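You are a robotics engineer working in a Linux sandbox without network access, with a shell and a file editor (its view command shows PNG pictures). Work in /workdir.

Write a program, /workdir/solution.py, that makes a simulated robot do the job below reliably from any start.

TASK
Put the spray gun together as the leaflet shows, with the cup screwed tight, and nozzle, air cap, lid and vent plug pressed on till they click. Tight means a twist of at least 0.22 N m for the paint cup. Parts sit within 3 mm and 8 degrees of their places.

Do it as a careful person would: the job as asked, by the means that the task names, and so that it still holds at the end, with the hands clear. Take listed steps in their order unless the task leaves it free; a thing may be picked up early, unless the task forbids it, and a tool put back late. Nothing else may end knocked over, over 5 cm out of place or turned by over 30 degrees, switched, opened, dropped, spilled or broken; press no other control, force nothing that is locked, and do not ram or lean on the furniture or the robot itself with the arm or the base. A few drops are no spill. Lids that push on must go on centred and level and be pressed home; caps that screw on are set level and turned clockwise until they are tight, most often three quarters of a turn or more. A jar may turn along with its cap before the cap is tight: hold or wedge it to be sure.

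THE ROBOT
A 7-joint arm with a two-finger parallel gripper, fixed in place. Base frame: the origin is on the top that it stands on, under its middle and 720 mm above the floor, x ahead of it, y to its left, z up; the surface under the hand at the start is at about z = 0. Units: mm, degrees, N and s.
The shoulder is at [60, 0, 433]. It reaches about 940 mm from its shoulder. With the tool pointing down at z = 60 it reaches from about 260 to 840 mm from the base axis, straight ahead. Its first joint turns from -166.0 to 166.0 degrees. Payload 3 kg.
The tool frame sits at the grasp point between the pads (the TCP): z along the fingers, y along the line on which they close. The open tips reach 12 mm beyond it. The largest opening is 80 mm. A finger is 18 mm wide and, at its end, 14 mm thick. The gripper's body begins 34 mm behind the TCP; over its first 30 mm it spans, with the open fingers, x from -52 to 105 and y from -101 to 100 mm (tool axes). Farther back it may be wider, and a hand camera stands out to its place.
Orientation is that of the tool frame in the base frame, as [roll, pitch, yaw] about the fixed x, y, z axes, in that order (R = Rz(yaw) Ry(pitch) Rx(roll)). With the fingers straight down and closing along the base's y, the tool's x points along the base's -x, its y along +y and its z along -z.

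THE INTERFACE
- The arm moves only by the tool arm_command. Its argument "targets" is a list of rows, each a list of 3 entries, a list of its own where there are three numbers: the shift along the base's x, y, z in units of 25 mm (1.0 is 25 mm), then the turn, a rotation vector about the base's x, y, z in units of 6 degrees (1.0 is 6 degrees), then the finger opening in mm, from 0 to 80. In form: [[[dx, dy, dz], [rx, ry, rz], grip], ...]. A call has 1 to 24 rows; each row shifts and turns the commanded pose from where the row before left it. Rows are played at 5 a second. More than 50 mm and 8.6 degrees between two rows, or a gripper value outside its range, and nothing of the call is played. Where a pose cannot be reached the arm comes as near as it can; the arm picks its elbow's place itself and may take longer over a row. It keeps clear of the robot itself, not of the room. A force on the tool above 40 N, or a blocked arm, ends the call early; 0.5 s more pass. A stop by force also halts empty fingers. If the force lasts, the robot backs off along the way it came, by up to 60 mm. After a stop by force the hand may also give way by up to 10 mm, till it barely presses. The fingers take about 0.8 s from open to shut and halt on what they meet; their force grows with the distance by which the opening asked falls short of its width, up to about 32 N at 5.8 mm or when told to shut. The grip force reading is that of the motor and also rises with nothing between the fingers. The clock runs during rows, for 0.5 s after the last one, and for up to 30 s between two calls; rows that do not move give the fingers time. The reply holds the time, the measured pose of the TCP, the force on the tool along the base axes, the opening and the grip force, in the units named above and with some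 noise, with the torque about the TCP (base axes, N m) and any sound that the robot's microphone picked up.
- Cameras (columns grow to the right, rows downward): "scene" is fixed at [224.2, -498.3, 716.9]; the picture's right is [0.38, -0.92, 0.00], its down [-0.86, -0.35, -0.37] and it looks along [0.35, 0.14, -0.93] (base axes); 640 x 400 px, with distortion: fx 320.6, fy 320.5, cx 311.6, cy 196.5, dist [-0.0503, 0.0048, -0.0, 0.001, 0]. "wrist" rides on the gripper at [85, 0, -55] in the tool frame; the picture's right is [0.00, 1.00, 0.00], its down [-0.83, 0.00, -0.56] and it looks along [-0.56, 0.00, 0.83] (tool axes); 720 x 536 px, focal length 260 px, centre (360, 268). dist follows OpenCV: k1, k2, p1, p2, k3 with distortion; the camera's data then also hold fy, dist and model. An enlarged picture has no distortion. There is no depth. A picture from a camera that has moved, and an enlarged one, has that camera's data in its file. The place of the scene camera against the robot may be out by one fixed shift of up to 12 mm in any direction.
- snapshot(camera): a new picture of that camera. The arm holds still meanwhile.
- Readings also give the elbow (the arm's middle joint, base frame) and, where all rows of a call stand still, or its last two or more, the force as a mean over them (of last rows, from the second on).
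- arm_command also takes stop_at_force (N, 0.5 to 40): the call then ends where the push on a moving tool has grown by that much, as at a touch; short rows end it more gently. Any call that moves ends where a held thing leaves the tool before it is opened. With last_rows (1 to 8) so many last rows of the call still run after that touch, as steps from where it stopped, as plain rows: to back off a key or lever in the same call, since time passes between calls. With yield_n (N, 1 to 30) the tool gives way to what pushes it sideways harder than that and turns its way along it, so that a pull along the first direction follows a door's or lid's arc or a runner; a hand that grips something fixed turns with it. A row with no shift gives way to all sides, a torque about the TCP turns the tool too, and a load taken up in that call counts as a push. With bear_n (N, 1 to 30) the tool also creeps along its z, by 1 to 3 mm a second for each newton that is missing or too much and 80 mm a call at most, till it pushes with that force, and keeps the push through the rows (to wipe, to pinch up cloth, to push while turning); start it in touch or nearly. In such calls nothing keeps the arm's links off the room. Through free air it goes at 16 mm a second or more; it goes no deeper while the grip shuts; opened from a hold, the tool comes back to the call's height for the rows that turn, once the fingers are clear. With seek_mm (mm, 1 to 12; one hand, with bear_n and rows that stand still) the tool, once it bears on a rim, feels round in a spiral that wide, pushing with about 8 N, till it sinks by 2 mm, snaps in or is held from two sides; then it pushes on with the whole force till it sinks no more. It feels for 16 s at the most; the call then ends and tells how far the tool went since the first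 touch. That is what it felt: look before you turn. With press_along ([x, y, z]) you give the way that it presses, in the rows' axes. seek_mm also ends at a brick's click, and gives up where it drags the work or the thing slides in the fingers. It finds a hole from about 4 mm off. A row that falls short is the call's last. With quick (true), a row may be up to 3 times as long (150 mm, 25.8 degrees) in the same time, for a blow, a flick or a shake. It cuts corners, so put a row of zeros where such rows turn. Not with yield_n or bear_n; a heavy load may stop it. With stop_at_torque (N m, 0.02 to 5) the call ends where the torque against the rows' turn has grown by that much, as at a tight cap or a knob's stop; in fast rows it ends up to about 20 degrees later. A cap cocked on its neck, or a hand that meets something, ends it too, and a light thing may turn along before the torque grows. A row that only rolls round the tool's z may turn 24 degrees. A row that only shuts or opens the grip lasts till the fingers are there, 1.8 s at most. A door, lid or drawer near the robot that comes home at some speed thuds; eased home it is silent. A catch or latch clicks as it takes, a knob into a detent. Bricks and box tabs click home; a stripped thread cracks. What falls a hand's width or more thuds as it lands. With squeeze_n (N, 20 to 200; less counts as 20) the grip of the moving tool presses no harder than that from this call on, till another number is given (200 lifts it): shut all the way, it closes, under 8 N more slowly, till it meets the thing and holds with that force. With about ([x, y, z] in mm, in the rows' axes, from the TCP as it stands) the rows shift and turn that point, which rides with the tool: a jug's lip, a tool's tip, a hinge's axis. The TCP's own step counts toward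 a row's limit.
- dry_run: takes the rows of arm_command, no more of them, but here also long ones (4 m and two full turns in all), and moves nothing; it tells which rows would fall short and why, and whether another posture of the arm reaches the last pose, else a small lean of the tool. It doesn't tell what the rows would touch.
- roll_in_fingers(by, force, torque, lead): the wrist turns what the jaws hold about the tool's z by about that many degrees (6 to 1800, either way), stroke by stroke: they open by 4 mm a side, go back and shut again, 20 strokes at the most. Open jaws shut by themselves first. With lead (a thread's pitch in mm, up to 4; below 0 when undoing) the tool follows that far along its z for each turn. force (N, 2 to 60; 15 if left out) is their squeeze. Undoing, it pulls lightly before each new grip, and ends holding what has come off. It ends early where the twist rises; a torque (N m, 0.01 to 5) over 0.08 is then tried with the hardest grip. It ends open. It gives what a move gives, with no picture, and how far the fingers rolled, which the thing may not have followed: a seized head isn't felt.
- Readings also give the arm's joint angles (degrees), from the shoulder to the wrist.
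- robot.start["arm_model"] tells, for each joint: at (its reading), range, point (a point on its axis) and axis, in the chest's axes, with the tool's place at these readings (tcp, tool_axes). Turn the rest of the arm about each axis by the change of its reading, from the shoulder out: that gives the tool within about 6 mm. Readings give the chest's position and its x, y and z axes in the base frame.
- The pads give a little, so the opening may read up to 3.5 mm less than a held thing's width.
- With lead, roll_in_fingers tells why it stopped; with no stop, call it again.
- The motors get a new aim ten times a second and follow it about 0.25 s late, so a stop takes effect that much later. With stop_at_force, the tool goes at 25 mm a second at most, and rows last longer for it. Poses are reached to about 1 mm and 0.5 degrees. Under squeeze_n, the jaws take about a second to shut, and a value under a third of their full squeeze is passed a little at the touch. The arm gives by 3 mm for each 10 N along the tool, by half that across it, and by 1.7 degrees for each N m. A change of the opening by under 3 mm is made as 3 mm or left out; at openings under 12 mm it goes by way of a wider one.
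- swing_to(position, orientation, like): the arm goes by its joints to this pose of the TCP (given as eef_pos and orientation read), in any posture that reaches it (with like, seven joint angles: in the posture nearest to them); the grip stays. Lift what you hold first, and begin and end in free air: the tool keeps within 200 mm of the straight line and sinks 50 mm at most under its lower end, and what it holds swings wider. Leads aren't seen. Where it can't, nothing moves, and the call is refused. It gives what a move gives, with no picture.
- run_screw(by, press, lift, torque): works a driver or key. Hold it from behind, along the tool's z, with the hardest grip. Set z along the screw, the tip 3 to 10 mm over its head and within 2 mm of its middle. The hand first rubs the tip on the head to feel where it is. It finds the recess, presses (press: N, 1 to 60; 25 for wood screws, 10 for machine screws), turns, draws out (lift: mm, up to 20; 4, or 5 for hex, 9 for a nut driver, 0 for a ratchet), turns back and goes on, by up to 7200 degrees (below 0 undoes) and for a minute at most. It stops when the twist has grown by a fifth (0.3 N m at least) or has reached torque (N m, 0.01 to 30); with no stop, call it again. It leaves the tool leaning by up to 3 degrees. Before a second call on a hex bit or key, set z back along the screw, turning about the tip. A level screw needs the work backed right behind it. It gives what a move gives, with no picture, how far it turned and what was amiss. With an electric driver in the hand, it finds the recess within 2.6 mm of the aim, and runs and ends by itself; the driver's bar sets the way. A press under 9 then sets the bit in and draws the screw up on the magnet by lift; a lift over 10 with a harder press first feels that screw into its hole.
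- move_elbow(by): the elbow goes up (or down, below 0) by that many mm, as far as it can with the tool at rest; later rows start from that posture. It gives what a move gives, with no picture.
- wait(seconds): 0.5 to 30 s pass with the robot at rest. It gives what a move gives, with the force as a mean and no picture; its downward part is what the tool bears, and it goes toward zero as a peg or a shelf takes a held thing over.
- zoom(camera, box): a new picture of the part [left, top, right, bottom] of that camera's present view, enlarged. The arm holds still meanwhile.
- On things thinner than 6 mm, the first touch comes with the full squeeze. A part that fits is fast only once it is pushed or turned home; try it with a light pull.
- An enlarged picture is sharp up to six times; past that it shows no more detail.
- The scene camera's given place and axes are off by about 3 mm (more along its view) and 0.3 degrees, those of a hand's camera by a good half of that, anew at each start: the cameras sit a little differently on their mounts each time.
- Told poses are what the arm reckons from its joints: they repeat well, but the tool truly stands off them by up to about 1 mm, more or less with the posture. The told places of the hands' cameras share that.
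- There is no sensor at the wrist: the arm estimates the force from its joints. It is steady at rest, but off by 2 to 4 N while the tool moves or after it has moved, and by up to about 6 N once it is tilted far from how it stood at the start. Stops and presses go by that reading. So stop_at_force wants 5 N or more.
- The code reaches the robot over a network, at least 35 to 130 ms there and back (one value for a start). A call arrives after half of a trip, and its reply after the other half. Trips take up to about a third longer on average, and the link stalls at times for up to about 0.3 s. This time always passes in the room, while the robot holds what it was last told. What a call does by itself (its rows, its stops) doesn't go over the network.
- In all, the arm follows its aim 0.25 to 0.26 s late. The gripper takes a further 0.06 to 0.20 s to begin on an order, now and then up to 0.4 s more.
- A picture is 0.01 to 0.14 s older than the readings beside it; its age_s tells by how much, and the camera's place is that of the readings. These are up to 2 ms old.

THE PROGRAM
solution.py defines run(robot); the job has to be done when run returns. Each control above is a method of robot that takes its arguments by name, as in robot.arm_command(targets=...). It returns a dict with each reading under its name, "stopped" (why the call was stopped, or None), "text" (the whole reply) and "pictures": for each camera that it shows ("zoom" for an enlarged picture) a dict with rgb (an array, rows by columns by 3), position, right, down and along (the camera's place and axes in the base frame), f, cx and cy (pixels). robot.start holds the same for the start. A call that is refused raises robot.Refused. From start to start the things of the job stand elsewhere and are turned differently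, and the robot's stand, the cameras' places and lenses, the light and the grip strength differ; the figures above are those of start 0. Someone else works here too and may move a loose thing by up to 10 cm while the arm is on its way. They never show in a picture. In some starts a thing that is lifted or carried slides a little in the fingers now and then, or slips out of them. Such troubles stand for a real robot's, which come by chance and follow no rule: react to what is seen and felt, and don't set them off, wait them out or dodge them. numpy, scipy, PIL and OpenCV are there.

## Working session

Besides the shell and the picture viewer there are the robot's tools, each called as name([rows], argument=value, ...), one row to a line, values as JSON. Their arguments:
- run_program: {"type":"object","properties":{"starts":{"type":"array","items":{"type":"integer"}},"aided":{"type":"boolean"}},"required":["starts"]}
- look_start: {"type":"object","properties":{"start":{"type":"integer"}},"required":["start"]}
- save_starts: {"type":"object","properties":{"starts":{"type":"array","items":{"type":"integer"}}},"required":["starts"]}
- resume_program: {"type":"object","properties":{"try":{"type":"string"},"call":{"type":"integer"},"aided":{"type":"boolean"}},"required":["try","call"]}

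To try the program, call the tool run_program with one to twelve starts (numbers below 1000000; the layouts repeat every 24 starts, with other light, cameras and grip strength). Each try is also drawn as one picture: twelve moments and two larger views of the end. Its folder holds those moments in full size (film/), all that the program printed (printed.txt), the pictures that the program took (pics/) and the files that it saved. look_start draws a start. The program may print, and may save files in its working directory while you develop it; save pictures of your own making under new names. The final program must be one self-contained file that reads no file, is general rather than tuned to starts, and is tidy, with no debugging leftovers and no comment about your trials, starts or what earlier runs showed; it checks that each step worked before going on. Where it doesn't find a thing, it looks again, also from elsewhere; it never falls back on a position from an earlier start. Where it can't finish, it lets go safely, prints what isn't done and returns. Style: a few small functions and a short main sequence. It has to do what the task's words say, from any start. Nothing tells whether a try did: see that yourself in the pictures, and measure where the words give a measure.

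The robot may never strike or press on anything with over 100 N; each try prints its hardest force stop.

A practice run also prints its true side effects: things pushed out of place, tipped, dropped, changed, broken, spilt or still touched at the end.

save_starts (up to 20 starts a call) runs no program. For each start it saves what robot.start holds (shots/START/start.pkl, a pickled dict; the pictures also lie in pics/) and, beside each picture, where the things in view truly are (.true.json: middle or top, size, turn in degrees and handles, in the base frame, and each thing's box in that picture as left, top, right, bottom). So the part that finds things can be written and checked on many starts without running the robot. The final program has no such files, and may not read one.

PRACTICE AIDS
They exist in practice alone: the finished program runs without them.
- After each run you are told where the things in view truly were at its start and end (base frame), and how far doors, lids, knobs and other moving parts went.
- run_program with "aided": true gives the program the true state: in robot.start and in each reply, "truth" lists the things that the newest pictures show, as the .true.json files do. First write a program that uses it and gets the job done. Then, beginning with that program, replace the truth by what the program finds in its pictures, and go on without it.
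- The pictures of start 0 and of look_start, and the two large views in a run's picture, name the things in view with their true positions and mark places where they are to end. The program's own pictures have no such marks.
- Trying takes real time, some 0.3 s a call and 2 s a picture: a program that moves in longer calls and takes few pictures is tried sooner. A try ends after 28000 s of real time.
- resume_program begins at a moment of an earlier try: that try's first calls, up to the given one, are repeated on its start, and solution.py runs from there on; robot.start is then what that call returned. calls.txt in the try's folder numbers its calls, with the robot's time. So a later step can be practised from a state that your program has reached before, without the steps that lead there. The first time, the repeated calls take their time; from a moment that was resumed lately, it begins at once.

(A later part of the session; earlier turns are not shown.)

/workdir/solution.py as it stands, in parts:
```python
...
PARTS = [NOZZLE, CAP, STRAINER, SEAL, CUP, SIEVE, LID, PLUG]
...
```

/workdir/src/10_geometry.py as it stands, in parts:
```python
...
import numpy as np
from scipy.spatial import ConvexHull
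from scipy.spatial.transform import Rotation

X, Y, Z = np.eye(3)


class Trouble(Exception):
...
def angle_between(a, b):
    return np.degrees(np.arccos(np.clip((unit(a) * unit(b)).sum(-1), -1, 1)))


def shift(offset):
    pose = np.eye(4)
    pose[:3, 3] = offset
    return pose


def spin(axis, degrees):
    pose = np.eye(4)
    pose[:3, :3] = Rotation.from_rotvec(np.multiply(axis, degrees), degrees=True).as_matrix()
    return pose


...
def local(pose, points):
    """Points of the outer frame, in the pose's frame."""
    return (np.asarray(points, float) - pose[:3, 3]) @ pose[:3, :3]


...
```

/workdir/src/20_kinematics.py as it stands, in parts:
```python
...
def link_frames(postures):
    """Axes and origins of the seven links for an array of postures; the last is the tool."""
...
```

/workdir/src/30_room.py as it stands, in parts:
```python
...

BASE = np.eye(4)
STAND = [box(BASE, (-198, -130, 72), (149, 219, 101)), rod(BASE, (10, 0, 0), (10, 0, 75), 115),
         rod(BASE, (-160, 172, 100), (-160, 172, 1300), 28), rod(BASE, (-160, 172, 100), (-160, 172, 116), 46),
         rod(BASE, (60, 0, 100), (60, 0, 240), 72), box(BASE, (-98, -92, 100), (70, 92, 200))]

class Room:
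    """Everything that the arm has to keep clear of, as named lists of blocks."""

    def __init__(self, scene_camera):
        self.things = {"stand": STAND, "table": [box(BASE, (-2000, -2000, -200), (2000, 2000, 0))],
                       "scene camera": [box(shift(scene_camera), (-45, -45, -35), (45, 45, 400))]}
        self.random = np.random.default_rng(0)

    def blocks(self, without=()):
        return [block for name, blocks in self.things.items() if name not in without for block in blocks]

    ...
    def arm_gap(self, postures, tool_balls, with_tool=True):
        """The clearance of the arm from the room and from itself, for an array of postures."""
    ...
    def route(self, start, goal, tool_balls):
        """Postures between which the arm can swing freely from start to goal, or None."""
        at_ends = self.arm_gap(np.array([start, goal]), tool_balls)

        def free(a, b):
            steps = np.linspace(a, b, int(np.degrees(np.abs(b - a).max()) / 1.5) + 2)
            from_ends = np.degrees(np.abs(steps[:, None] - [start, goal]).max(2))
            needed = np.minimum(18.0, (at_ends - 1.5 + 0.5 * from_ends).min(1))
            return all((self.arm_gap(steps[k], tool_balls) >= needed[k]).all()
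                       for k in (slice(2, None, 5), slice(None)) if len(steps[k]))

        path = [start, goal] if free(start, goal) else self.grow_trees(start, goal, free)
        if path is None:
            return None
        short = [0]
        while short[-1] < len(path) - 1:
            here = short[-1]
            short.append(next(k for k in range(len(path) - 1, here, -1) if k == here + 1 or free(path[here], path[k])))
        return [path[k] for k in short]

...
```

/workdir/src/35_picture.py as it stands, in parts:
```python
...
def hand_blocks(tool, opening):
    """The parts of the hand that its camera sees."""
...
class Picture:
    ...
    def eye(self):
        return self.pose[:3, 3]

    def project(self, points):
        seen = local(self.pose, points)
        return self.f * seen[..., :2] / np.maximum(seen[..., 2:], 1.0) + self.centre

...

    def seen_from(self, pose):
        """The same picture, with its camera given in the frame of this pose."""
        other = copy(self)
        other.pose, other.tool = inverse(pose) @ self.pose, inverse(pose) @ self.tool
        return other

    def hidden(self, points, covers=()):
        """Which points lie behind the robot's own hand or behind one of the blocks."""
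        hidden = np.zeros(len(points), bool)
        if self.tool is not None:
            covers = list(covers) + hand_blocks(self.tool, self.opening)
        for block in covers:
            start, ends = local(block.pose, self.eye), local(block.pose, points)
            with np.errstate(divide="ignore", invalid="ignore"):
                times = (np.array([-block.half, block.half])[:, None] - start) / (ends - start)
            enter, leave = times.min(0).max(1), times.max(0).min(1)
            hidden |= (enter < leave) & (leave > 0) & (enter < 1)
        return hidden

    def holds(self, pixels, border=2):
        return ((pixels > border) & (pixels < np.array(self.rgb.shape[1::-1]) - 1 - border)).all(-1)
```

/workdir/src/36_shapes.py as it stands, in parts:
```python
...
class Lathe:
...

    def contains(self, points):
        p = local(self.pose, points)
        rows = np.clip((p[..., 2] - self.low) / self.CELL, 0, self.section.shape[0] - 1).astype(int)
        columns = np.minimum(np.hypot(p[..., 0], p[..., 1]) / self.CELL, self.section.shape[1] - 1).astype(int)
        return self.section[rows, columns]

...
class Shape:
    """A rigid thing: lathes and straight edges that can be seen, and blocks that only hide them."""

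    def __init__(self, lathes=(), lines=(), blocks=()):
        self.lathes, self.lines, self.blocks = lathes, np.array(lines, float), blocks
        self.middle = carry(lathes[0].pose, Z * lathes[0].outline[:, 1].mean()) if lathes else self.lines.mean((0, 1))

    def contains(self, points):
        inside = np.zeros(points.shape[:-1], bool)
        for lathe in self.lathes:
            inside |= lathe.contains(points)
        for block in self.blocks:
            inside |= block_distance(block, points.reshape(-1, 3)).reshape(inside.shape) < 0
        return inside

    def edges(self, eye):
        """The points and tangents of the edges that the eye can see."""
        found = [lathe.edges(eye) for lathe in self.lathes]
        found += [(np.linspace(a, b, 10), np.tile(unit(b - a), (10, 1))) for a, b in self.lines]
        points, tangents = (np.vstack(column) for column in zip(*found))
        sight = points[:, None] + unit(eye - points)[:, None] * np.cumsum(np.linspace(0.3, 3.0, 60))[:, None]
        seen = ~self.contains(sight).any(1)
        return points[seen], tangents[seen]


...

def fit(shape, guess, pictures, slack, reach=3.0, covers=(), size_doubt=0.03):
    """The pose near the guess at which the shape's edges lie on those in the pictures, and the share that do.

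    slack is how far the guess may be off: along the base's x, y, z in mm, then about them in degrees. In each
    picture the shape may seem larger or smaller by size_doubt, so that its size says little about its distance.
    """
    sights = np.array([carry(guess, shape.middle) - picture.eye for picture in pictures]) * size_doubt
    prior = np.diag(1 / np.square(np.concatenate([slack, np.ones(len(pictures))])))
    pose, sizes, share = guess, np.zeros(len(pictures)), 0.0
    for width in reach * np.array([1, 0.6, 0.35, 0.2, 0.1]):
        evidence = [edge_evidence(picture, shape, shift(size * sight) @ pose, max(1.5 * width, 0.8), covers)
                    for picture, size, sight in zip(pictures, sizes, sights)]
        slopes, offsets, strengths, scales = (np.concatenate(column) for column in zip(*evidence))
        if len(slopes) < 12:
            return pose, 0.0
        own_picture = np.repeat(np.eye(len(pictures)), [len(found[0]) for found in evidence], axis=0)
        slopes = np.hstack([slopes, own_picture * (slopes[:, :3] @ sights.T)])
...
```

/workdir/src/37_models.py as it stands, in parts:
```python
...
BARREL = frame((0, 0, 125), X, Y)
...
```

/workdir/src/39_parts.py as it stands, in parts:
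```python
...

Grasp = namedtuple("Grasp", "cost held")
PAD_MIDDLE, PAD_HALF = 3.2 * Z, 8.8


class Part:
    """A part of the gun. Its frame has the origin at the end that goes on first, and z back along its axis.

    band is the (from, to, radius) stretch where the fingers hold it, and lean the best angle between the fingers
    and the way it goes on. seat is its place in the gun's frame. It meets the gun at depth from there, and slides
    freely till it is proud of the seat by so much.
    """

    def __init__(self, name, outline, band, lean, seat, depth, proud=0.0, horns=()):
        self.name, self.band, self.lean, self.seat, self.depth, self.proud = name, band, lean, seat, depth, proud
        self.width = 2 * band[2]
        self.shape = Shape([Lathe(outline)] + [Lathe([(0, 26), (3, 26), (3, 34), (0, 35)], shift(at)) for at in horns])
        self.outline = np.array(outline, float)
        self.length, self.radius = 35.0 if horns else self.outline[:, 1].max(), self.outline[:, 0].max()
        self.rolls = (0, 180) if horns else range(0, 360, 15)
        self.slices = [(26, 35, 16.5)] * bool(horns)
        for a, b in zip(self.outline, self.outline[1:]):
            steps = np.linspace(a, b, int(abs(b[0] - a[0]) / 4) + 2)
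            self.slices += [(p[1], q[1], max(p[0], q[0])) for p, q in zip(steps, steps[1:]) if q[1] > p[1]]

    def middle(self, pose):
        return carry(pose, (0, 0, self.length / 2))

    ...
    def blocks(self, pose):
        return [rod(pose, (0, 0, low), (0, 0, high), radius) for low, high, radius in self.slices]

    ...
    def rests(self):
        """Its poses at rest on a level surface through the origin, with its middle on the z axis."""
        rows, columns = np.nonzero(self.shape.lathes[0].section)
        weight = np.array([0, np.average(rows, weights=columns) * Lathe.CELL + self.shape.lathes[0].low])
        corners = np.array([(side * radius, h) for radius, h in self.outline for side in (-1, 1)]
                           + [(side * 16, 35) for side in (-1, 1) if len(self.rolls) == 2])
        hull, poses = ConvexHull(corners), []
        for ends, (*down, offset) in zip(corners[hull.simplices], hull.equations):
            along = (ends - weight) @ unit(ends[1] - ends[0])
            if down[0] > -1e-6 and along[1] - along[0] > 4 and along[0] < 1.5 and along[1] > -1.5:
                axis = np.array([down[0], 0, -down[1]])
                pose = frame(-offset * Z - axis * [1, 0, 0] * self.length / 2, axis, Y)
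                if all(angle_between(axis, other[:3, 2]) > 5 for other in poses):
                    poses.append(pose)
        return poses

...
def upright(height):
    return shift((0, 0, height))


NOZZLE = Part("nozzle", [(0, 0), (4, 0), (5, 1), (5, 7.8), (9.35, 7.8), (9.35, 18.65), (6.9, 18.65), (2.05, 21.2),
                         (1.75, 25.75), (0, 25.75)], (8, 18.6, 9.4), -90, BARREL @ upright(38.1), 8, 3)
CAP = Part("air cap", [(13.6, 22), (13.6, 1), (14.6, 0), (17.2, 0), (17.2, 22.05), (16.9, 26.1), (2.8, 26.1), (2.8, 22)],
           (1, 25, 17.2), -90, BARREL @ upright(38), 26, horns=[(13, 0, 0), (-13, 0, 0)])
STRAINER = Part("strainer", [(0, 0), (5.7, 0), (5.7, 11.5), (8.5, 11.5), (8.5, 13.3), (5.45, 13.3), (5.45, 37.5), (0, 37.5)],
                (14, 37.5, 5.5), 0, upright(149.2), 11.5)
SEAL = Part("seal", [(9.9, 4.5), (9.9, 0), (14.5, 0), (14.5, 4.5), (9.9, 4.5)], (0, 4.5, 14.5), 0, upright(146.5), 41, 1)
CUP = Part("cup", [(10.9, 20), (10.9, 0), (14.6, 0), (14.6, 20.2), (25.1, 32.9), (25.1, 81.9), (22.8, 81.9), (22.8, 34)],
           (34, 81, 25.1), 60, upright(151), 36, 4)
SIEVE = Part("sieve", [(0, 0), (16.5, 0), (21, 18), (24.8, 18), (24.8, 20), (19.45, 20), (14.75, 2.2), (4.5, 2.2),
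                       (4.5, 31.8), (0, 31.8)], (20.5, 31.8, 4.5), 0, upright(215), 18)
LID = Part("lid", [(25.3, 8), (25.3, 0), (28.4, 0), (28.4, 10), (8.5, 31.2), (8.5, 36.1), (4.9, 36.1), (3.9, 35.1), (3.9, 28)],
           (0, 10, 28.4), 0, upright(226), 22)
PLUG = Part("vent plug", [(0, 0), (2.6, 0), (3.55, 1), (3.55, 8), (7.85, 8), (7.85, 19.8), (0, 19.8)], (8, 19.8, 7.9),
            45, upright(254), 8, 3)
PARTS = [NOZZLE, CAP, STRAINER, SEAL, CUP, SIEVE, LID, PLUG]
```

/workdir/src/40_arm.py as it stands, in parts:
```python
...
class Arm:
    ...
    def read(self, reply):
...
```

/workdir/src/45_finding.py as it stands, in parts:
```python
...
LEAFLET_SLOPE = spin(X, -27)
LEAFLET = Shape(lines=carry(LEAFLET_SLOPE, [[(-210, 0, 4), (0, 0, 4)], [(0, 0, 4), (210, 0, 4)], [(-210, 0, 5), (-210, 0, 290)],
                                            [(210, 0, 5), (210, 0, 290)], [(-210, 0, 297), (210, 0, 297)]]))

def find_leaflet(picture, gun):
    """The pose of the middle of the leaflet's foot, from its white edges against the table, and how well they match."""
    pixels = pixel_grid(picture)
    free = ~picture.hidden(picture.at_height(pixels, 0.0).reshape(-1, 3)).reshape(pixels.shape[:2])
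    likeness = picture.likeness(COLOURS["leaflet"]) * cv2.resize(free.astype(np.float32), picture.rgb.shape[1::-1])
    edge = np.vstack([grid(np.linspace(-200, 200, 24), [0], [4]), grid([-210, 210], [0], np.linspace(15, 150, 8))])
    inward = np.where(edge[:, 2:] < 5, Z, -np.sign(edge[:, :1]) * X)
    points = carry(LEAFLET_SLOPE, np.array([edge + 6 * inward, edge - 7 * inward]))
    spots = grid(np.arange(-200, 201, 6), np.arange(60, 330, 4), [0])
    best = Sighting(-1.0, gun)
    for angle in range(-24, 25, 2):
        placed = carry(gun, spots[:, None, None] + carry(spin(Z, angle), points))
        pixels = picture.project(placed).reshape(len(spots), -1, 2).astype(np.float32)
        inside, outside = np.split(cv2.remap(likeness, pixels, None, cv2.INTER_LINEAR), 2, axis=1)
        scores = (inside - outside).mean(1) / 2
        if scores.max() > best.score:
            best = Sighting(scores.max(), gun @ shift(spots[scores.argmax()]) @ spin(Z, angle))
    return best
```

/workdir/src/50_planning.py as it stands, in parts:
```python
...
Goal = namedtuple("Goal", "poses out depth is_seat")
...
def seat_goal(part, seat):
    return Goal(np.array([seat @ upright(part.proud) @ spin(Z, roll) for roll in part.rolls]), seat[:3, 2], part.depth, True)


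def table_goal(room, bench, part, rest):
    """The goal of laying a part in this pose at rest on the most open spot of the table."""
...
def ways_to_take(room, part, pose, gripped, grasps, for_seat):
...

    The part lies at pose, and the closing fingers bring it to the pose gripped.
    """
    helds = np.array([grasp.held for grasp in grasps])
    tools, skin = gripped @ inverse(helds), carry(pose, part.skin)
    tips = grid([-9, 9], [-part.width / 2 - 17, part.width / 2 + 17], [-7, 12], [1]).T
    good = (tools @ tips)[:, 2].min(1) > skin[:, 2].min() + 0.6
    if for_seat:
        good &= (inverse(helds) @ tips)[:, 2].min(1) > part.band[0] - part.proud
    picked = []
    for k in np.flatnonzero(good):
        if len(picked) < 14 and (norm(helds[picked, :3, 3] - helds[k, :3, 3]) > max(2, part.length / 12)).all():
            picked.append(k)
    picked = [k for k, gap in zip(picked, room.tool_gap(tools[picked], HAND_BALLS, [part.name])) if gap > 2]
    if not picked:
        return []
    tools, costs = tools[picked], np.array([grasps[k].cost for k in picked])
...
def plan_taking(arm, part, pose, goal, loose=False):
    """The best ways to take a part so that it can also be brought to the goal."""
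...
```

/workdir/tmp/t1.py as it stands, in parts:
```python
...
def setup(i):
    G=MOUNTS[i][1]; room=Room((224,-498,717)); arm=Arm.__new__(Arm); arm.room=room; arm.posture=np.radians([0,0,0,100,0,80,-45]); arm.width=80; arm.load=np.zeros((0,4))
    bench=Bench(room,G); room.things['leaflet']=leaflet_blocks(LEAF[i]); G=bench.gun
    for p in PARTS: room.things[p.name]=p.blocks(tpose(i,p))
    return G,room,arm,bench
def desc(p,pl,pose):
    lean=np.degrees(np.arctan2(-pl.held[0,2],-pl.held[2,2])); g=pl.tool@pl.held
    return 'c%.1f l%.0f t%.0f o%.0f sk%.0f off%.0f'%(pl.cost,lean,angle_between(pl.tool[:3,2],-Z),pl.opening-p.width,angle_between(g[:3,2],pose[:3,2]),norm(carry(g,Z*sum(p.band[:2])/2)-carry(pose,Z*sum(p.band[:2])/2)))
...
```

```bash
cd /workdir && export OMP_NUM_THREADS=1 OPENBLAS_NUM_THREADS=1; cat > tmp/r1.py <<'E'
__name__='x'
exec(open('/workdir/tmp/t1.py').read())
G,room,arm,bench=setup(2)
for p in PARTS: room.things.pop(p.name)
for p in PARTS:
    for rest in p.rests:
        out=[]
        for yaw in (0,90,200):
            pose=table_goal(room,bench,p,rest).poses[0]; c=p.middle(pose); pose=shift(c-Z)@spin(Z,yaw)@shift(-c)@pose
            room.things[p.name]=p.blocks(pose); t=time.time()
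            plans=plan_taking(arm,p,pose,seat_goal(p,G@p.seat)); out.append((desc(p,plans[0],pose) if plans else 'NONE')+' %.0fs'%(time.time()-t))
        print(p.name,'e=%.0f'%angle_between(rest[:3,2],Z),out,flush=True)
    room.things[p.name]=p.blocks(G@p.seat)
E
python3 tmp/r1.py; python3 tmp/t3.py s 0 3 7 11 14 17 19 21
```

```text
nozzle e=90 ['c1.2 l-90 t0 o12 sk0 off0 1s', 'c1.5 l-90 t5 o12 sk0 off0 1s', 'c1.2 l-90 t0 o12 sk0 off0 0s']
nozzle e=0 ['c4.7 l-53 t52 o12 sk0 off0 2s', 'c4.7 l-53 t52 o12 sk0 off0 2s', 'c4.7 l-53 t52 o12 sk0 off0 2s']
nozzle e=137 ['c6.2 l-112 t24 o12 sk0 off0 0s', 'c6.6 l-112 t24 o12 sk0 off0 0s', 'c6.2 l-112 t24 o12 sk0 off0 0s']
nozzle e=57 ['c1.8 l-82 t25 o12 sk0 off0 0s', 'c1.9 l-82 t25 o12 sk0 off0 1s', 'c1.7 l-90 t33 o12 sk0 off0 0s']
air cap e=0 ['c3.7 l-52 t52 o12 sk0 off0 3s', 'c4.7 l-53 t52 o12 sk0 off0 2s', 'c3.8 l-53 t53 o12 sk0 off0 2s']
air cap e=180 ['NONE 6s', 'NONE 6s', 'NONE 6s']
air cap e=90 ['c0.5 l-90 t0 o12 sk0 off0 0s', 'c0.9 l-90 t0 o12 sk0 off0 1s', 'c0.5 l-90 t0 o12 sk0 off0 0s']
strainer e=180 ['NONE 1s', 'NONE 0s', 'NONE 0s']
strainer e=0 ['c0.4 l-0 t0 o12 sk0 off0 0s', 'c0.3 l-0 t0 o12 sk0 off0 0s', 'c0.4 l-0 t0 o12 sk0 off0 1s']
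strainer e=97 ['c5.7 l53 t45 o13 sk0 off0 0s', 'c5.7 l53 t45 o13 sk0 off0 0s', 'c4.8 l-75 t22 o18 sk0 off0 1s']
seal e=0 ['c4.1 l-0 t0 o12 sk0 off0 2s', 'c4.1 l-0 t0 o12 sk0 off0 0s', 'c4.1 l-0 t0 o12 sk0 off0 1s']
seal e=90 ['c5.6 l45 t45 o12 sk0 off0 0s', 'c5.2 l45 t45 o12 sk0 off0 0s', 'c6.1 l67 t23 o12 sk0 off0 1s']
seal e=180 ['NONE 0s', 'NONE 0s', 'NONE 0s']
cup e=90 ['c1.2 l60 t30 o12 sk0 off0 1s', 'c1.2 l60 t30 o12 sk0 off0 0s', 'c1.6 l67 t23 o12 sk0 off0 0s']
cup e=180 ['NONE 8s', 'NONE 8s', 'NONE 8s']
cup e=72 ['c1.1 l60 t12 o12 sk0 off0 0s', 'c1.1 l60 t12 o12 sk0 off0 0s', 'c1.2 l60 t12 o12 sk0 off0 0s']
cup e=0 ['c2.0 l53 t53 o12 sk0 off0 2s', 'c2.0 l53 t53 o12 sk0 off0 2s', 'c2.0 l53 t52 o12 sk0 off0 2s']
sieve e=65 ['c2.6 l15 t50 o12 sk0 off0 1s', 'c2.7 l22 t43 o12 sk0 off0 0s', 'c3.6 l45 t20 o53 sk0 off0 2s']
sieve e=0 ['c1.2 l-0 t0 o12 sk0 off0 0s', 'c1.2 l-0 t0 o12 sk0 off0 0s', 'c1.2 l-0 t0 o12 sk0 off0 1s']
sieve e=180 ['NONE 0s', 'NONE 0s', 'NONE 0s']
sieve e=150 ['NONE 0s', 'NONE 0s', 'NONE 0s']
lid e=0 ['c1.8 l-0 t0 o12 sk0 off0 2s', 'c1.8 l-0 t0 o12 sk0 off0 0s', 'c1.8 l-0 t0 o12 sk0 off0 1s']
lid e=180 ['NONE 3s', 'NONE 3s', 'NONE 3s']
lid e=127 ['c5.9 l75 t52 o12 sk0 off0 0s', 'c5.4 l82 t45 o12 sk0 off0 0s', 'c6.5 l90 t38 o12 sk0 off0 2s']
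vent plug e=90 ['c4.4 l45 t45 o12 sk0 off0 1s', 'c4.4 l45 t45 o12 sk0 off0 0s', 'c3.7 l67 t23 o12 sk0 off0 1s']
vent plug e=180 ['NONE 0s', 'NONE 0s', 'NONE 0s']
vent plug e=0 ['c4.3 l30 t30 o12 sk0 off0 3s', 'c4.3 l30 t30 o12 sk0 off0 3s', 'c4.4 l30 t30 o12 sk0 off0 3s']
vent plug e=58 ['c2.1 l53 t6 o12 sk0 off0 0s', 'c2.0 l53 t6 o12 sk0 off0 0s', 'c2.1 l53 t6 o12 sk0 off0 0s']
nozzle true [0.62 0.64 0.69] false [0.41 0.45 0.46] t 0.4 []
cap true [0.68 0.69 0.71] false [0. 0. 0.] t 0.2 []
strainer true [0.   0.06 0.68] false [0. 0. 0.] t 0.1 [(17, '00', 0.0, 0, 0.0), (17, '01', 0.0, 0, 0.0)]
seal true [0.73 0.75 0.81] false [0. 0. 0.] t 0.2 []
cup true [0.69 0.7  0.73] false [0.39 0.48 0.56] t 1.0 []
sieve true [0.59 0.74 0.83] false [0.   0.41 0.43] t 0.6 [(14, '01', 0.59, 150, 0.0)]
lid true [0.76 0.77 0.78] false [0.31 0.33 0.34] t 0.7 []
plug true [0.61 0.71 0.81] false [0. 0. 0.] t 0.2 [(21, '00', 0.61, 88, 0.0)]
```

```bash
cd /workdir && cp -r src tmp/src_old && python3 - <<'E'
def sub(f,a,b,n=1):
    s=open(f).read(); assert a in s,(f,a); open(f,'w').write(s.replace(a,b) if n==0 else s.replace(a,b,n))
# ---- room: ray test, floor for swings
sub('src/30_room.py','''BASE = np.eye(4)
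STAND''','''def shadowed(eye, points, blocks):
    """Which points lie behind one of the blocks, seen from the eye."""
    hidden = np.zeros(len(points), bool)
    for block in blocks:
        start, ends = local(block.pose, eye), local(block.pose, points)
        with np.errstate(divide="ignore", invalid="ignore"):
            times = (np.array([-block.half, block.half])[:, None] - start) / (ends - start)
        enter, leave = times.min(0).max(1), times.max(0).min(1)
        hidden |= (enter < leave) & (leave > 0) & (enter < 1)
    return hidden


STAND''')
sub('src/10_geometry.py','X, Y, Z = np.eye(3)\n','X, Y, Z = np.eye(3)\nBASE = np.eye(4)\n')
sub('src/30_room.py','''        at_ends = self.arm_gap(np.array([start, goal]), tool_balls)
''','''        def gap(postures):
            axes, origins = link_frames(postures)
            lowest = (axes[6][:, 2] @ tool_balls[:, :3].T - tool_balls[:, 3]).min(1) + origins[6][:, 2]
            return np.minimum(self.arm_gap(postures, tool_balls), np.maximum(lowest - CLUTTER_HEIGHT, 3))

        at_ends = gap(np.array([start, goal]))
''')
sub('src/30_room.py','''            return all((self.arm_gap(steps[k], tool_balls) >= needed[k]).all()
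                       for k in (slice(2, None, 5), slice(None)) if len(steps[k]))''','''            return all((gap(steps[k]) >= needed[k]).all() for k in (slice(2, None, 5), slice(None)) if len(steps[k]))''')
sub('src/30_room.py','''

class Room:''','''CLUTTER_HEIGHT = 36.0


class Room:''')
# ---- picture
s=open('src/35_picture.py').read()
a=s.index('    def seen_from'); b=s.index('    def holds')
s=s[:a]+'''    def hidden(self, points, covers=()):
        """Which points lie behind the robot's own hand or behind one of the blocks."""
        return shadowed(self.eye, points, list(covers) + ([] if self.tool is None else hand_blocks(self.tool, self.opening)))

    def shows(self, points, covers=()):
        return self.holds(self.project(points), 12) & ~self.hidden(points, covers)

'''+s[b:]
open('src/35_picture.py','w').write(s)
# ---- shapes
sub('src/36_shapes.py','''    def contains(self, points):
        p = local(self.pose, points)
        rows''','''    def at(self, pose):
        other = copy(self)
        other.pose = pose @ self.pose
        return other

    def contains(self, points):
        p = local(self.pose, points)
        rows''')
sub('src/36_shapes.py','''    """A rigid thing: lathes and straight edges that can be seen, and blocks that only hide them."""

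    def __init__(self, lathes=(), lines=(), blocks=()):
        self.lathes, self.lines, self.blocks = lathes, np.array(lines, float), blocks''','''    """A rigid thing: lathes and straight edges that can be seen, and blocks and screens (lathes) that only hide them."""

    def __init__(self, lathes=(), lines=(), blocks=(), screens=()):
        self.lathes, self.lines, self.blocks, self.screens = lathes, np.array(lines, float), blocks, screens''')
sub('src/36_shapes.py','''        for lathe in self.lathes:
            inside |=''','''        for lathe in (*self.lathes, *self.screens):
            inside |=''')
sub('src/36_shapes.py','''def fit(shape, guess, pictures, slack, reach=3.0, covers=(), size_doubt=0.03):''','''def fit(shape, guess, pictures, slack, reach=3.0, covers=(), size_doubt=0.03, axes=BASE):''')
sub('src/36_shapes.py','''    slack is how far the guess may be off: along the base's x, y, z in mm, then about them in degrees. In each''','''    slack is how far the guess may be off: along the x, y, z of axes in mm, then about them in degrees. In each''')
sub('src/36_shapes.py','''    prior = np.diag(1 / np.square(np.concatenate([slack, np.ones(len(pictures))])))
''','''    prior = block_diag(*(axes[:3, :3] / np.square(part) @ axes[:3, :3].T for part in (slack[:3], slack[3:])), np.eye(len(pictures)))
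''')
sub('src/10_geometry.py','from scipy.spatial import ConvexHull','from scipy.linalg import block_diag\nfrom scipy.spatial import ConvexHull')
# ---- parts
s=open('src/39_parts.py').read()
a=s.index('Grasp = '); b=s.index('        self.width = 2')
s=s[:a]+'''Grasp = namedtuple("Grasp", "cost held")
PAD_MIDDLE, PAD_HALF = 3.2 * Z, 8.8

# A part's place in the gun's frame, and distances from there along its axis: where it is clear of all that is on
# the gun, where it meets its socket, how near it stays on by itself, and how near the grip can bring it.
Seat = namedtuple("Seat", "pose clear meets stays proud")

# How the fingers press a part home: the height of the face they bear on, their opening, and whether it clicks.
Press = namedtuple("Press", "face opening clicks")


class Part:
    """A part of the gun. Its frame has the origin at the end that goes on first, and z back along its axis.

    band is the (from, to, radius) stretch where the fingers hold it, and lean the best angle between the fingers
    and the way it goes on.
    """

    def __init__(self, name, outline, band, lean, seat, press=None, horns=()):
        self.name, self.band, self.lean, self.seat, self.press = name, band, lean, seat, press
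'''+s[b:]
s=s.replace('''                if all(angle_between(axis, other[:3, 2]) > 5 for other in poses):
                    poses.append(pose)
        return poses''','''                if all(angle_between(axis, other[:3, 2]) > 5 for other in poses):
                    poses.append(pose)
        return [pose for pose in poses if pose[2, 2] > -0.5 or self is not SEAL]''')
a=s.index('NOZZLE = ')
s=s[:a]+'''NOZZLE = Part("nozzle", [(0, 0), (4, 0), (5, 1), (5, 7.8), (9.35, 7.8), (9.35, 18.65), (6.9, 18.65), (2.05, 21.2),
                         (1.75, 25.75), (0, 25.75)],
              (8, 18.6, 9.4), -90, Seat(BARREL @ upright(38.1), 8, 8, 6.3, 3), Press(18.65, 14, True))
CAP = Part("air cap", [(13.6, 22), (13.6, 1), (14.6, 0), (17.2, 0), (17.2, 22.05), (16.9, 26.1), (2.8, 26.1), (2.8, 22)],
           (1, 25, 17.2), -90, Seat(BARREL @ upright(38), 26, 8, 5.5, 0), Press(35, 14, True), [(13, 0, 0), (-13, 0, 0)])
STRAINER = Part("strainer", [(0, 0), (5.7, 0), (5.7, 11.5), (8.5, 11.5), (8.5, 13.3), (5.45, 13.3), (5.45, 37.5), (0, 37.5)],
                (14, 37.5, 5.5), 0, Seat(upright(149.2), 11.5, 11.5, 5, 0))
SEAL = Part("seal", [(9.9, 4.5), (9.9, 0), (14.5, 0), (14.5, 4.5), (9.9, 4.5)],
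            (0, 4.5, 14.5), 0, Seat(upright(146.5), 41, 15, 11.5, 1), Press(4.5, 22, False))
CUP = Part("cup", [(10.9, 20), (10.9, 0), (14.6, 0), (14.6, 20.2), (25.1, 32.9), (25.1, 81.9), (22.8, 81.9), (22.8, 34)],
           (34, 81, 25.1), 60, Seat(upright(151), 36, 11, 6.5, 4))
SIEVE = Part("sieve", [(0, 0), (16.5, 0), (21, 18), (24.8, 18), (24.8, 20), (19.45, 20), (14.75, 2.2), (4.5, 2.2),
                       (4.5, 31.8), (0, 31.8)], (20.5, 31.8, 4.5), 0, Seat(upright(215), 18, 10, 5, 0))
LID = Part("lid", [(25.3, 8), (25.3, 0), (28.4, 0), (28.4, 10), (8.5, 31.2), (8.5, 36.1), (4.9, 36.1), (3.9, 35.1), (3.9, 28)],
           (0, 10, 28.4), 0, Seat(upright(226), 22, 10, 5.5, 0), Press(36.1, 3, True))
PLUG = Part("vent plug", [(0, 0), (2.6, 0), (3.55, 1), (3.55, 8), (7.85, 8), (7.85, 19.8), (0, 19.8)],
            (8, 19.8, 7.9), 45, Seat(upright(254), 8, 8, 6.3, 3), Press(19.8, 3, True))
PARTS = [NOZZLE, CAP, STRAINER, SEAL, CUP, SIEVE, LID, PLUG]


'''
open('src/39_parts.py','w').write(s)
sub('src/50_planning.py','''    return Goal(np.array([seat @ upright(part.proud) @ spin(Z, roll) for roll in part.rolls]), seat[:3, 2], part.depth, True)''','''    poses = [seat @ upright(part.seat.proud) @ spin(Z, roll) for roll in part.rolls]
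    return Goal(np.array(poses), seat[:3, 2], part.seat.clear, True)''')
sub('src/50_planning.py','part.band[0] - part.proud','part.band[0] - part.seat.proud')
s=open('src/45_finding.py').read()
a=s.index('LEAFLET = Shape'); b=s.index('\n\ndef find_leaflet')
s=s[:a]+s[b:]
open('src/45_finding.py','w').write(s)
sub('tmp/t1.py','p.seat','p.seat.pose',0)
E
grep -n "" runs/016*/printed.txt | sed -n '1,200p' | cut -c1-260 | grep -v "^.*truth" | head -90
```

```text
1:layout 2
2:gun [ 0.86 -1.99 -0.97 -0.01  0.02 -0.01] 0.6852619099312244 0.8586566855567275
3:nozzle plan 2.9 lean -90 [ 0.  -6.  18.6]
4: seen [-0.69 -0.64 -0.02  0.47 -0.47 -0.06] 0.77
5: at [-0.5  -0.48 -0.06 -0.05  0.04  0.36] None
6: width 17.9 18.8
7: in hand [-0.08 -0.39 -0.06 -0.01  1.   -0.51] 0.78 w 17.9
8: in hand [-0.01 -0.04  0.02 -0.    0.15 -0.07] 0.78 w 17.9
9: gun [-0.03  0.2   0.9 ] 0.81 tilt 1
10:    {'bear_n': 14, 'press_along': [0.707236465358132, 0.706976952108192, -0.000413830335424197], 'seek_mm': 2} [-0.24 -1.23  4.08] r [-1.09 -1.95 -0.7 ] F [-0.71  0.14 -2.3 ] T [ 0.   -0.04  0.12] w 17.9 ['the tool went since the first touch: [2.1, 2.6, 0.4
11:     [-0.24 -1.13  4.08] r [-1.09 -1.95 -0.7 ] F [-0.64  0.5  -2.3 ] T [-0.01 -0.06  0.09] w 17.9 []
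12: in hand [-0.26  0.02 -0.68 -0.01 -8.24  0.09] 0.76 w 17.9
14:    {'bear_n': 28, 'press_along': [0.707236465358132, 0.706976952108192, -0.000413830335424197]} [0.34 0.51 1.48] r [-0.3  -0.7  -0.19] F [28.08  1.77  8.79] T [-0.06  0.01  0.07] w 14.4 ['heard: snap']
15:     [0.34 0.51 1.48] r [-0.3  -0.7  -0.19] F [28.15  1.84  8.89] T [-0.05  0.01  0.08] w 14.4 []
16:     [0.01 0.34 7.66] r [-0.2  -0.    0.21] F [-0.78  2.05 -0.4 ] T [-0.15 -0.16  0.05] w 14.4 []
18:air cap plan 0.9 lean -90 [ 0.  -6.  15.4]
19: seen [-0.36 -0.87 -0.01  0.   -0.17  0.04] 0.69
20: at [ 0.34 -0.36 -0.26  0.05  0.09 -0.14] None
21: width 33.9 34.4
22: in hand [-0.12 -0.84 -0.36  0.34 -0.01  0.04] 0.64 w 33.9
23: in hand [ 0.13 -0.35  0.06 -0.   -0.04  0.2 ] 0.64 w 33.9
24: gun [-0.02  0.06  0.7 ] 0.83 tilt 10
25:    {'stop_at_force': 8} [ 0.09 -0.13 10.36] r [-0.06 -0.04 -0.2 ] F [0.42 1.27 0.4 ] T [-0.08 -0.04  0.  ] w 33.9 []
26:    {'bear_n': 14, 'press_along': [0.707236465358132, 0.706976952108192, -0.000413830335424197], 'seek_mm': 2} [ 0.4  -0.36  1.86] r [ 0.04 -0.54  0.  ] F [2.62 1.06 0.5 ] T [-0.13  0.06 -0.02] w 33.6 ['the tool went since the first touch: [0.3, -0.4, -0.1]
27:     [ 0.54 -0.23  1.85] r [ 0.04 -0.44  0.  ] F [2.62 0.78 0.3 ] T [-0.16  0.08  0.01] w 33.6 []
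28: in hand [-0.12  0.25 -0.29  0.3  -0.67 -0.12] 0.61 w 33.6
30:strainer plan 0.2 lean 0 [ 0.   0.  29.5]
31: seen [ 0.32 -0.35 -0.01  0.28  0.55 -0.02] 0.85
32: at [-0.22  0.75  0.46 -0.15 -0.26  0.  ] None
33: width 10.9 11.0
34: in hand [-0.3  -0.77 -0.19  0.16  1.63 -0.  ] 0.77 w 10.9
35: in hand [ 0.01 -0.34  0.05 -0.04 -2.65 -0.  ] 0.78 w 10.9
36: gun [-0.11  0.08 -0.23] 0.70 tilt 1
37:    {'bear_n': 8, 'press_along': [-0.00035421918637639925, -0.00023100268346649985, -0.9999999105832601], 'seek_mm': 3} [ 0.13 -0.05  1.69] r [0.03 0.15 0.01] F [-0.71  1.84  1.2 ] T [-0.18 -0.06  0.03] w 10.9 ['the tool went since the first touch: [-0.5, -
39:seal plan 4.7 lean 0 [ 0.  0. 13.]
40: seen [ 1.13  0.17 -0.02 -0.03  0.15  0.  ] 0.78
41: at [ 0.07  0.43  0.77 -0.   -0.1  -0.2 ] None
42: width 27.8 29.0
43: in hand [ 0.23 -0.56  0.42 -0.03 -2.04  0.  ] 0.63 w 27.8
44: in hand [ 0.   -0.09  0.18  0.03 -0.05  0.  ] 0.63 w 27.8
45: gun [-0.1  -0.03 -0.19] 0.63 tilt 2
46:    {'bear_n': 8, 'press_along': [-0.00035421918637639925, -0.00023100268346649985, -0.9999999105832601], 'seek_mm': 3} [0.85 0.55 8.52] r [ 0.16  0.18 -0.32] F [0.   1.41 1.3 ] T [0.02 0.02 0.09] w 27.8 ['the tool went since the first touch: [0.4, 0.5, -7.
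47:     [0.83 0.55 8.51] r [ 0.09  0.11 -0.32] F [0.21 0.92 1.2 ] T [0.   0.07 0.11] w 27.8 []
48: in hand [ 0.01  0.06 -0.28  0.24  3.15  0.01] 0.56 w 27.8
50:cup plan 1.8 lean 60 [ 0.   2.6 59.5]
51: seen [ 2.14 -0.12  0.   -0.24 -0.54  0.13] 0.68
52: at [-0.62  1.09  0.01 -0.12 -0.07  0.12] None
53: width 49.3 50.2
54: in hand [-0.13 -0.98 -0.29 -0.17  0.18  0.3 ] 0.61 w 49.3
55: in hand [-0.25 -0.03 -0.35  0.02 -0.82 -0.03] 0.62 w 49.3
56: gun [-0.24 -0.26  0.58] 0.52 tilt 60
57:    {'bear_n': 6, 'press_along': [-0.00035421918637639925, -0.00023100268346649985, -0.9999999105832601], 'seek_mm': 3} [-0.5   1.29  4.52] r [ 0.33  0.74 -0.41] F [-6.08  4.95  3.1 ] T [-0.08  0.01  0.05] w 49.3 ['the tool went since the first touch: [0.6,
58:     [-0.44  1.29  4.52] r [ 0.37  0.7  -0.32] F [-6.01  5.02  5.3 ] T [-0.06 -0.01  0.07] w 49.3 []
59: in hand [ 0.19  0.2   0.28 -0.08 -0.3   0.13] 0.64 w 49.3
61:     [-0.85  0.47  5.37] r [-0.01 -0.22  0.01] F [-0.99 -0.57 -0.8 ] T [-0.01 -0.09  0.08] w 49.6 []
62:    {'bear_n': 5, 'press_along': [-0.00035421918637639925, -0.00023100268346649985, -0.9999999105832601]} [-0.92  0.4   5.37] r [-0.01 -0.22  0.01] F [ 0.85 -1.56  4.3 ] T [-0.04 -0.11  0.08] w 49.6 []
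63:    {'by': 180, 'force': 30, 'torque': 0.3, 'lead': 1.5} [ 1.94 -1.19  4.57] r [  -0.15   -0.12 -179.99] F [-0.35  0.64  1.2 ] T [-0.02 -0.12  0.14] w 74.6 ['fingers rolled: 180.0', 'strokes: 2']
64:[{'name': 'paint cup', 'centre': [529.0, 107.0, 196.0], 'size': [49.0, 50.0, 82.0], 'yaw': 177.0, 'tilt': 0, 'foot_top_z': [155.0, 237.0]}]
65:    {'by': 180, 'force': 30, 'torque': 0.3, 'lead': 1.5} [ 1.97 -0.86  4.07] r [   0.06   -0.06 -179.69] F [-1.63  0.21  0.3 ] T [-0.01 -0.23 -0.01] w 74.6 ['fingers rolled: 180.0', 'strokes: 3']
66:[{'name': 'paint cup', 'centre': [529.0, 107.0, 195.0], 'size': [49.0, 50.0, 82.0], 'yaw': -3.0, 'tilt': 0, 'foot_top_z': [154.0, 236.0]}]
67:    {'by': 180, 'force': 30, 'torque': 0.3, 'lead': 1.5} [ 1.45 -0.89  3.88] r [   0.12   -0.28 -179.99] F [-2.19  0.35 -0.5 ] T [-0.04 -0.13  0.08] w 74.6 ['fingers rolled: 180.0', 'strokes: 3']
68:[{'name': 'paint cup', 'centre': [529.0, 107.0, 194.0], 'size': [49.0, 50.0, 82.0], 'yaw': 177.0, 'tilt': 0, 'foot_top_z': [153.0, 235.0]}]
69:    {'by': 180, 'force': 30, 'torque': 0.3, 'lead': 1.5} [ 1.85 -1.25  2.68] r [ -0.28   0.01 179.71] F [ 1.84 -0.57 -1.1 ] T [0.08 0.23 0.03] w 74.6 ['fingers rolled: 180.0', 'strokes: 3']
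70:[{'name': 'paint cup', 'centre': [529.0, 107.0, 193.0], 'size': [49.0, 50.0, 82.0], 'yaw': -3.0, 'tilt': 0, 'foot_top_z': [152.0, 234.0]}]
71:    {'by': 180, 'force': 30, 'torque': 0.3, 'lead': 1.5} [ 2.04 -1.96  1.88] r [ -0.07   0.98 179.51] F [ 0.21 -0.21 -2.2 ] T [ 0.04 -0.11 -0.  ] w 74.6 ['fingers rolled: 180.0', 'strokes: 3']
72:[{'name': 'paint cup', 'centre': [529.0, 107.0, 193.0], 'size': [49.0, 50.0, 82.0], 'yaw': 176.0, 'tilt': 0, 'foot_top_z': [152.0, 234.0]}]
73: in hand [-0.73 -0.52 -0.49  0.67 -0.26 -0.01] 0.62 w 74.6
75:sieve plan 3.4 lean 0 [ 0.   0.  32.8]
76: seen [-0.36 -0.73 -0.01 -0.07 -0.13  0.  ] 0.84
77: at [-0.24 -0.27 -0.59  0.19 -0.23 -0.2 ] None
78: width 8.0 9.0
79: in hand [-0.46 -0.36 -0.39 -0.14 -1.13 -0.  ] 0.73 w 8.0
80: in hand [ 0.34 -0.35  0.48  0.05  0.58 -0.  ] 0.77 w 8.0
81: gun [ 0.04 -0.13 -0.1 ] 0.25 tilt 1
82:    {'stop_at_force': 6} [ 0.05 -0.54 12.07] r [-0.11  0.04 -0.02] F [-1.56 -0.85 -1.3 ] T [ 0.06 -0.23 -0.04] w 8.0 []
83:    {'bear_n': 8, 'press_along': [-0.00035421918637639925, -0.00023100268346649985, -0.9999999105832601], 'seek_mm': 3} [-0.43 -1.45  1.57] r [-0.14  0.24  0.18] F [-0.42  0.57 -0.1 ] T [-0.13 -0.09  0.05] w 8.0 ['the tool went since the first touch: [-0.8,
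84:     [-0.43 -1.45  1.57] r [-0.14  0.24  0.18] F [-0.64  0.78 -0.5 ] T [-0.13 -0.1   0.08] w 8.0 []
85: in hand [ 0.09  0.09  0.15  0.25  0.31 -0.  ] 0.68 w 8.0
87:lid plan 1.5 lean 0 [ 0.   0.  13.5]
88: seen [ 0.65 -0.66 -0.02  0.04  0.15  0.01] 0.80
89: at [ 0.05  0.66  0.77 -0.09  0.03 -0.  ] None
90: width 56.3 56.8
91: in hand [-0.11 -1.02 -0.13 -0.06 -0.11 -0.  ] 0.68 w 56.3
92: in hand [0.14 0.24 0.37 0.07 0.01 0.  ] 0.68 w 56.3
93: gun [ 0.2  -0.01  0.65] 0.26 tilt 0
94:    {'stop_at_force': 6} [-0.11 -0.64 11.92] r [-0.38  0.15 -0.12] F [-1.98  1.56 -1.  ] T [-0.18 -0.19  0.03] w 56.3 []
95:    {'bear_n': 14, 'press_along': [-0.00035421918637639925, -0.00023100268346649985, -0.9999999105832601], 'seek_mm': 3} [1.65 0.26 0.61] r [-0.09 -0.3  -0.52] F [-0.42  0.85 -1.2 ] T [ 0.16 -0.08  0.13] w 56.3 ['the tool went since the first touch: [0.4, 1
96:     [1.65 0.26 0.61] r [-0.09 -0.3  -0.52] F [-0.28  0.99 -1.2 ] T [ 0.16 -0.04  0.11] w 56.3 []
97: in hand [-0.43  0.11 -0.7   0.18 -0.07  0.  ] 0.70 w 56.3
99:vent plug plan 7.1 lean 90 [ 0.   6.  19.8]
```

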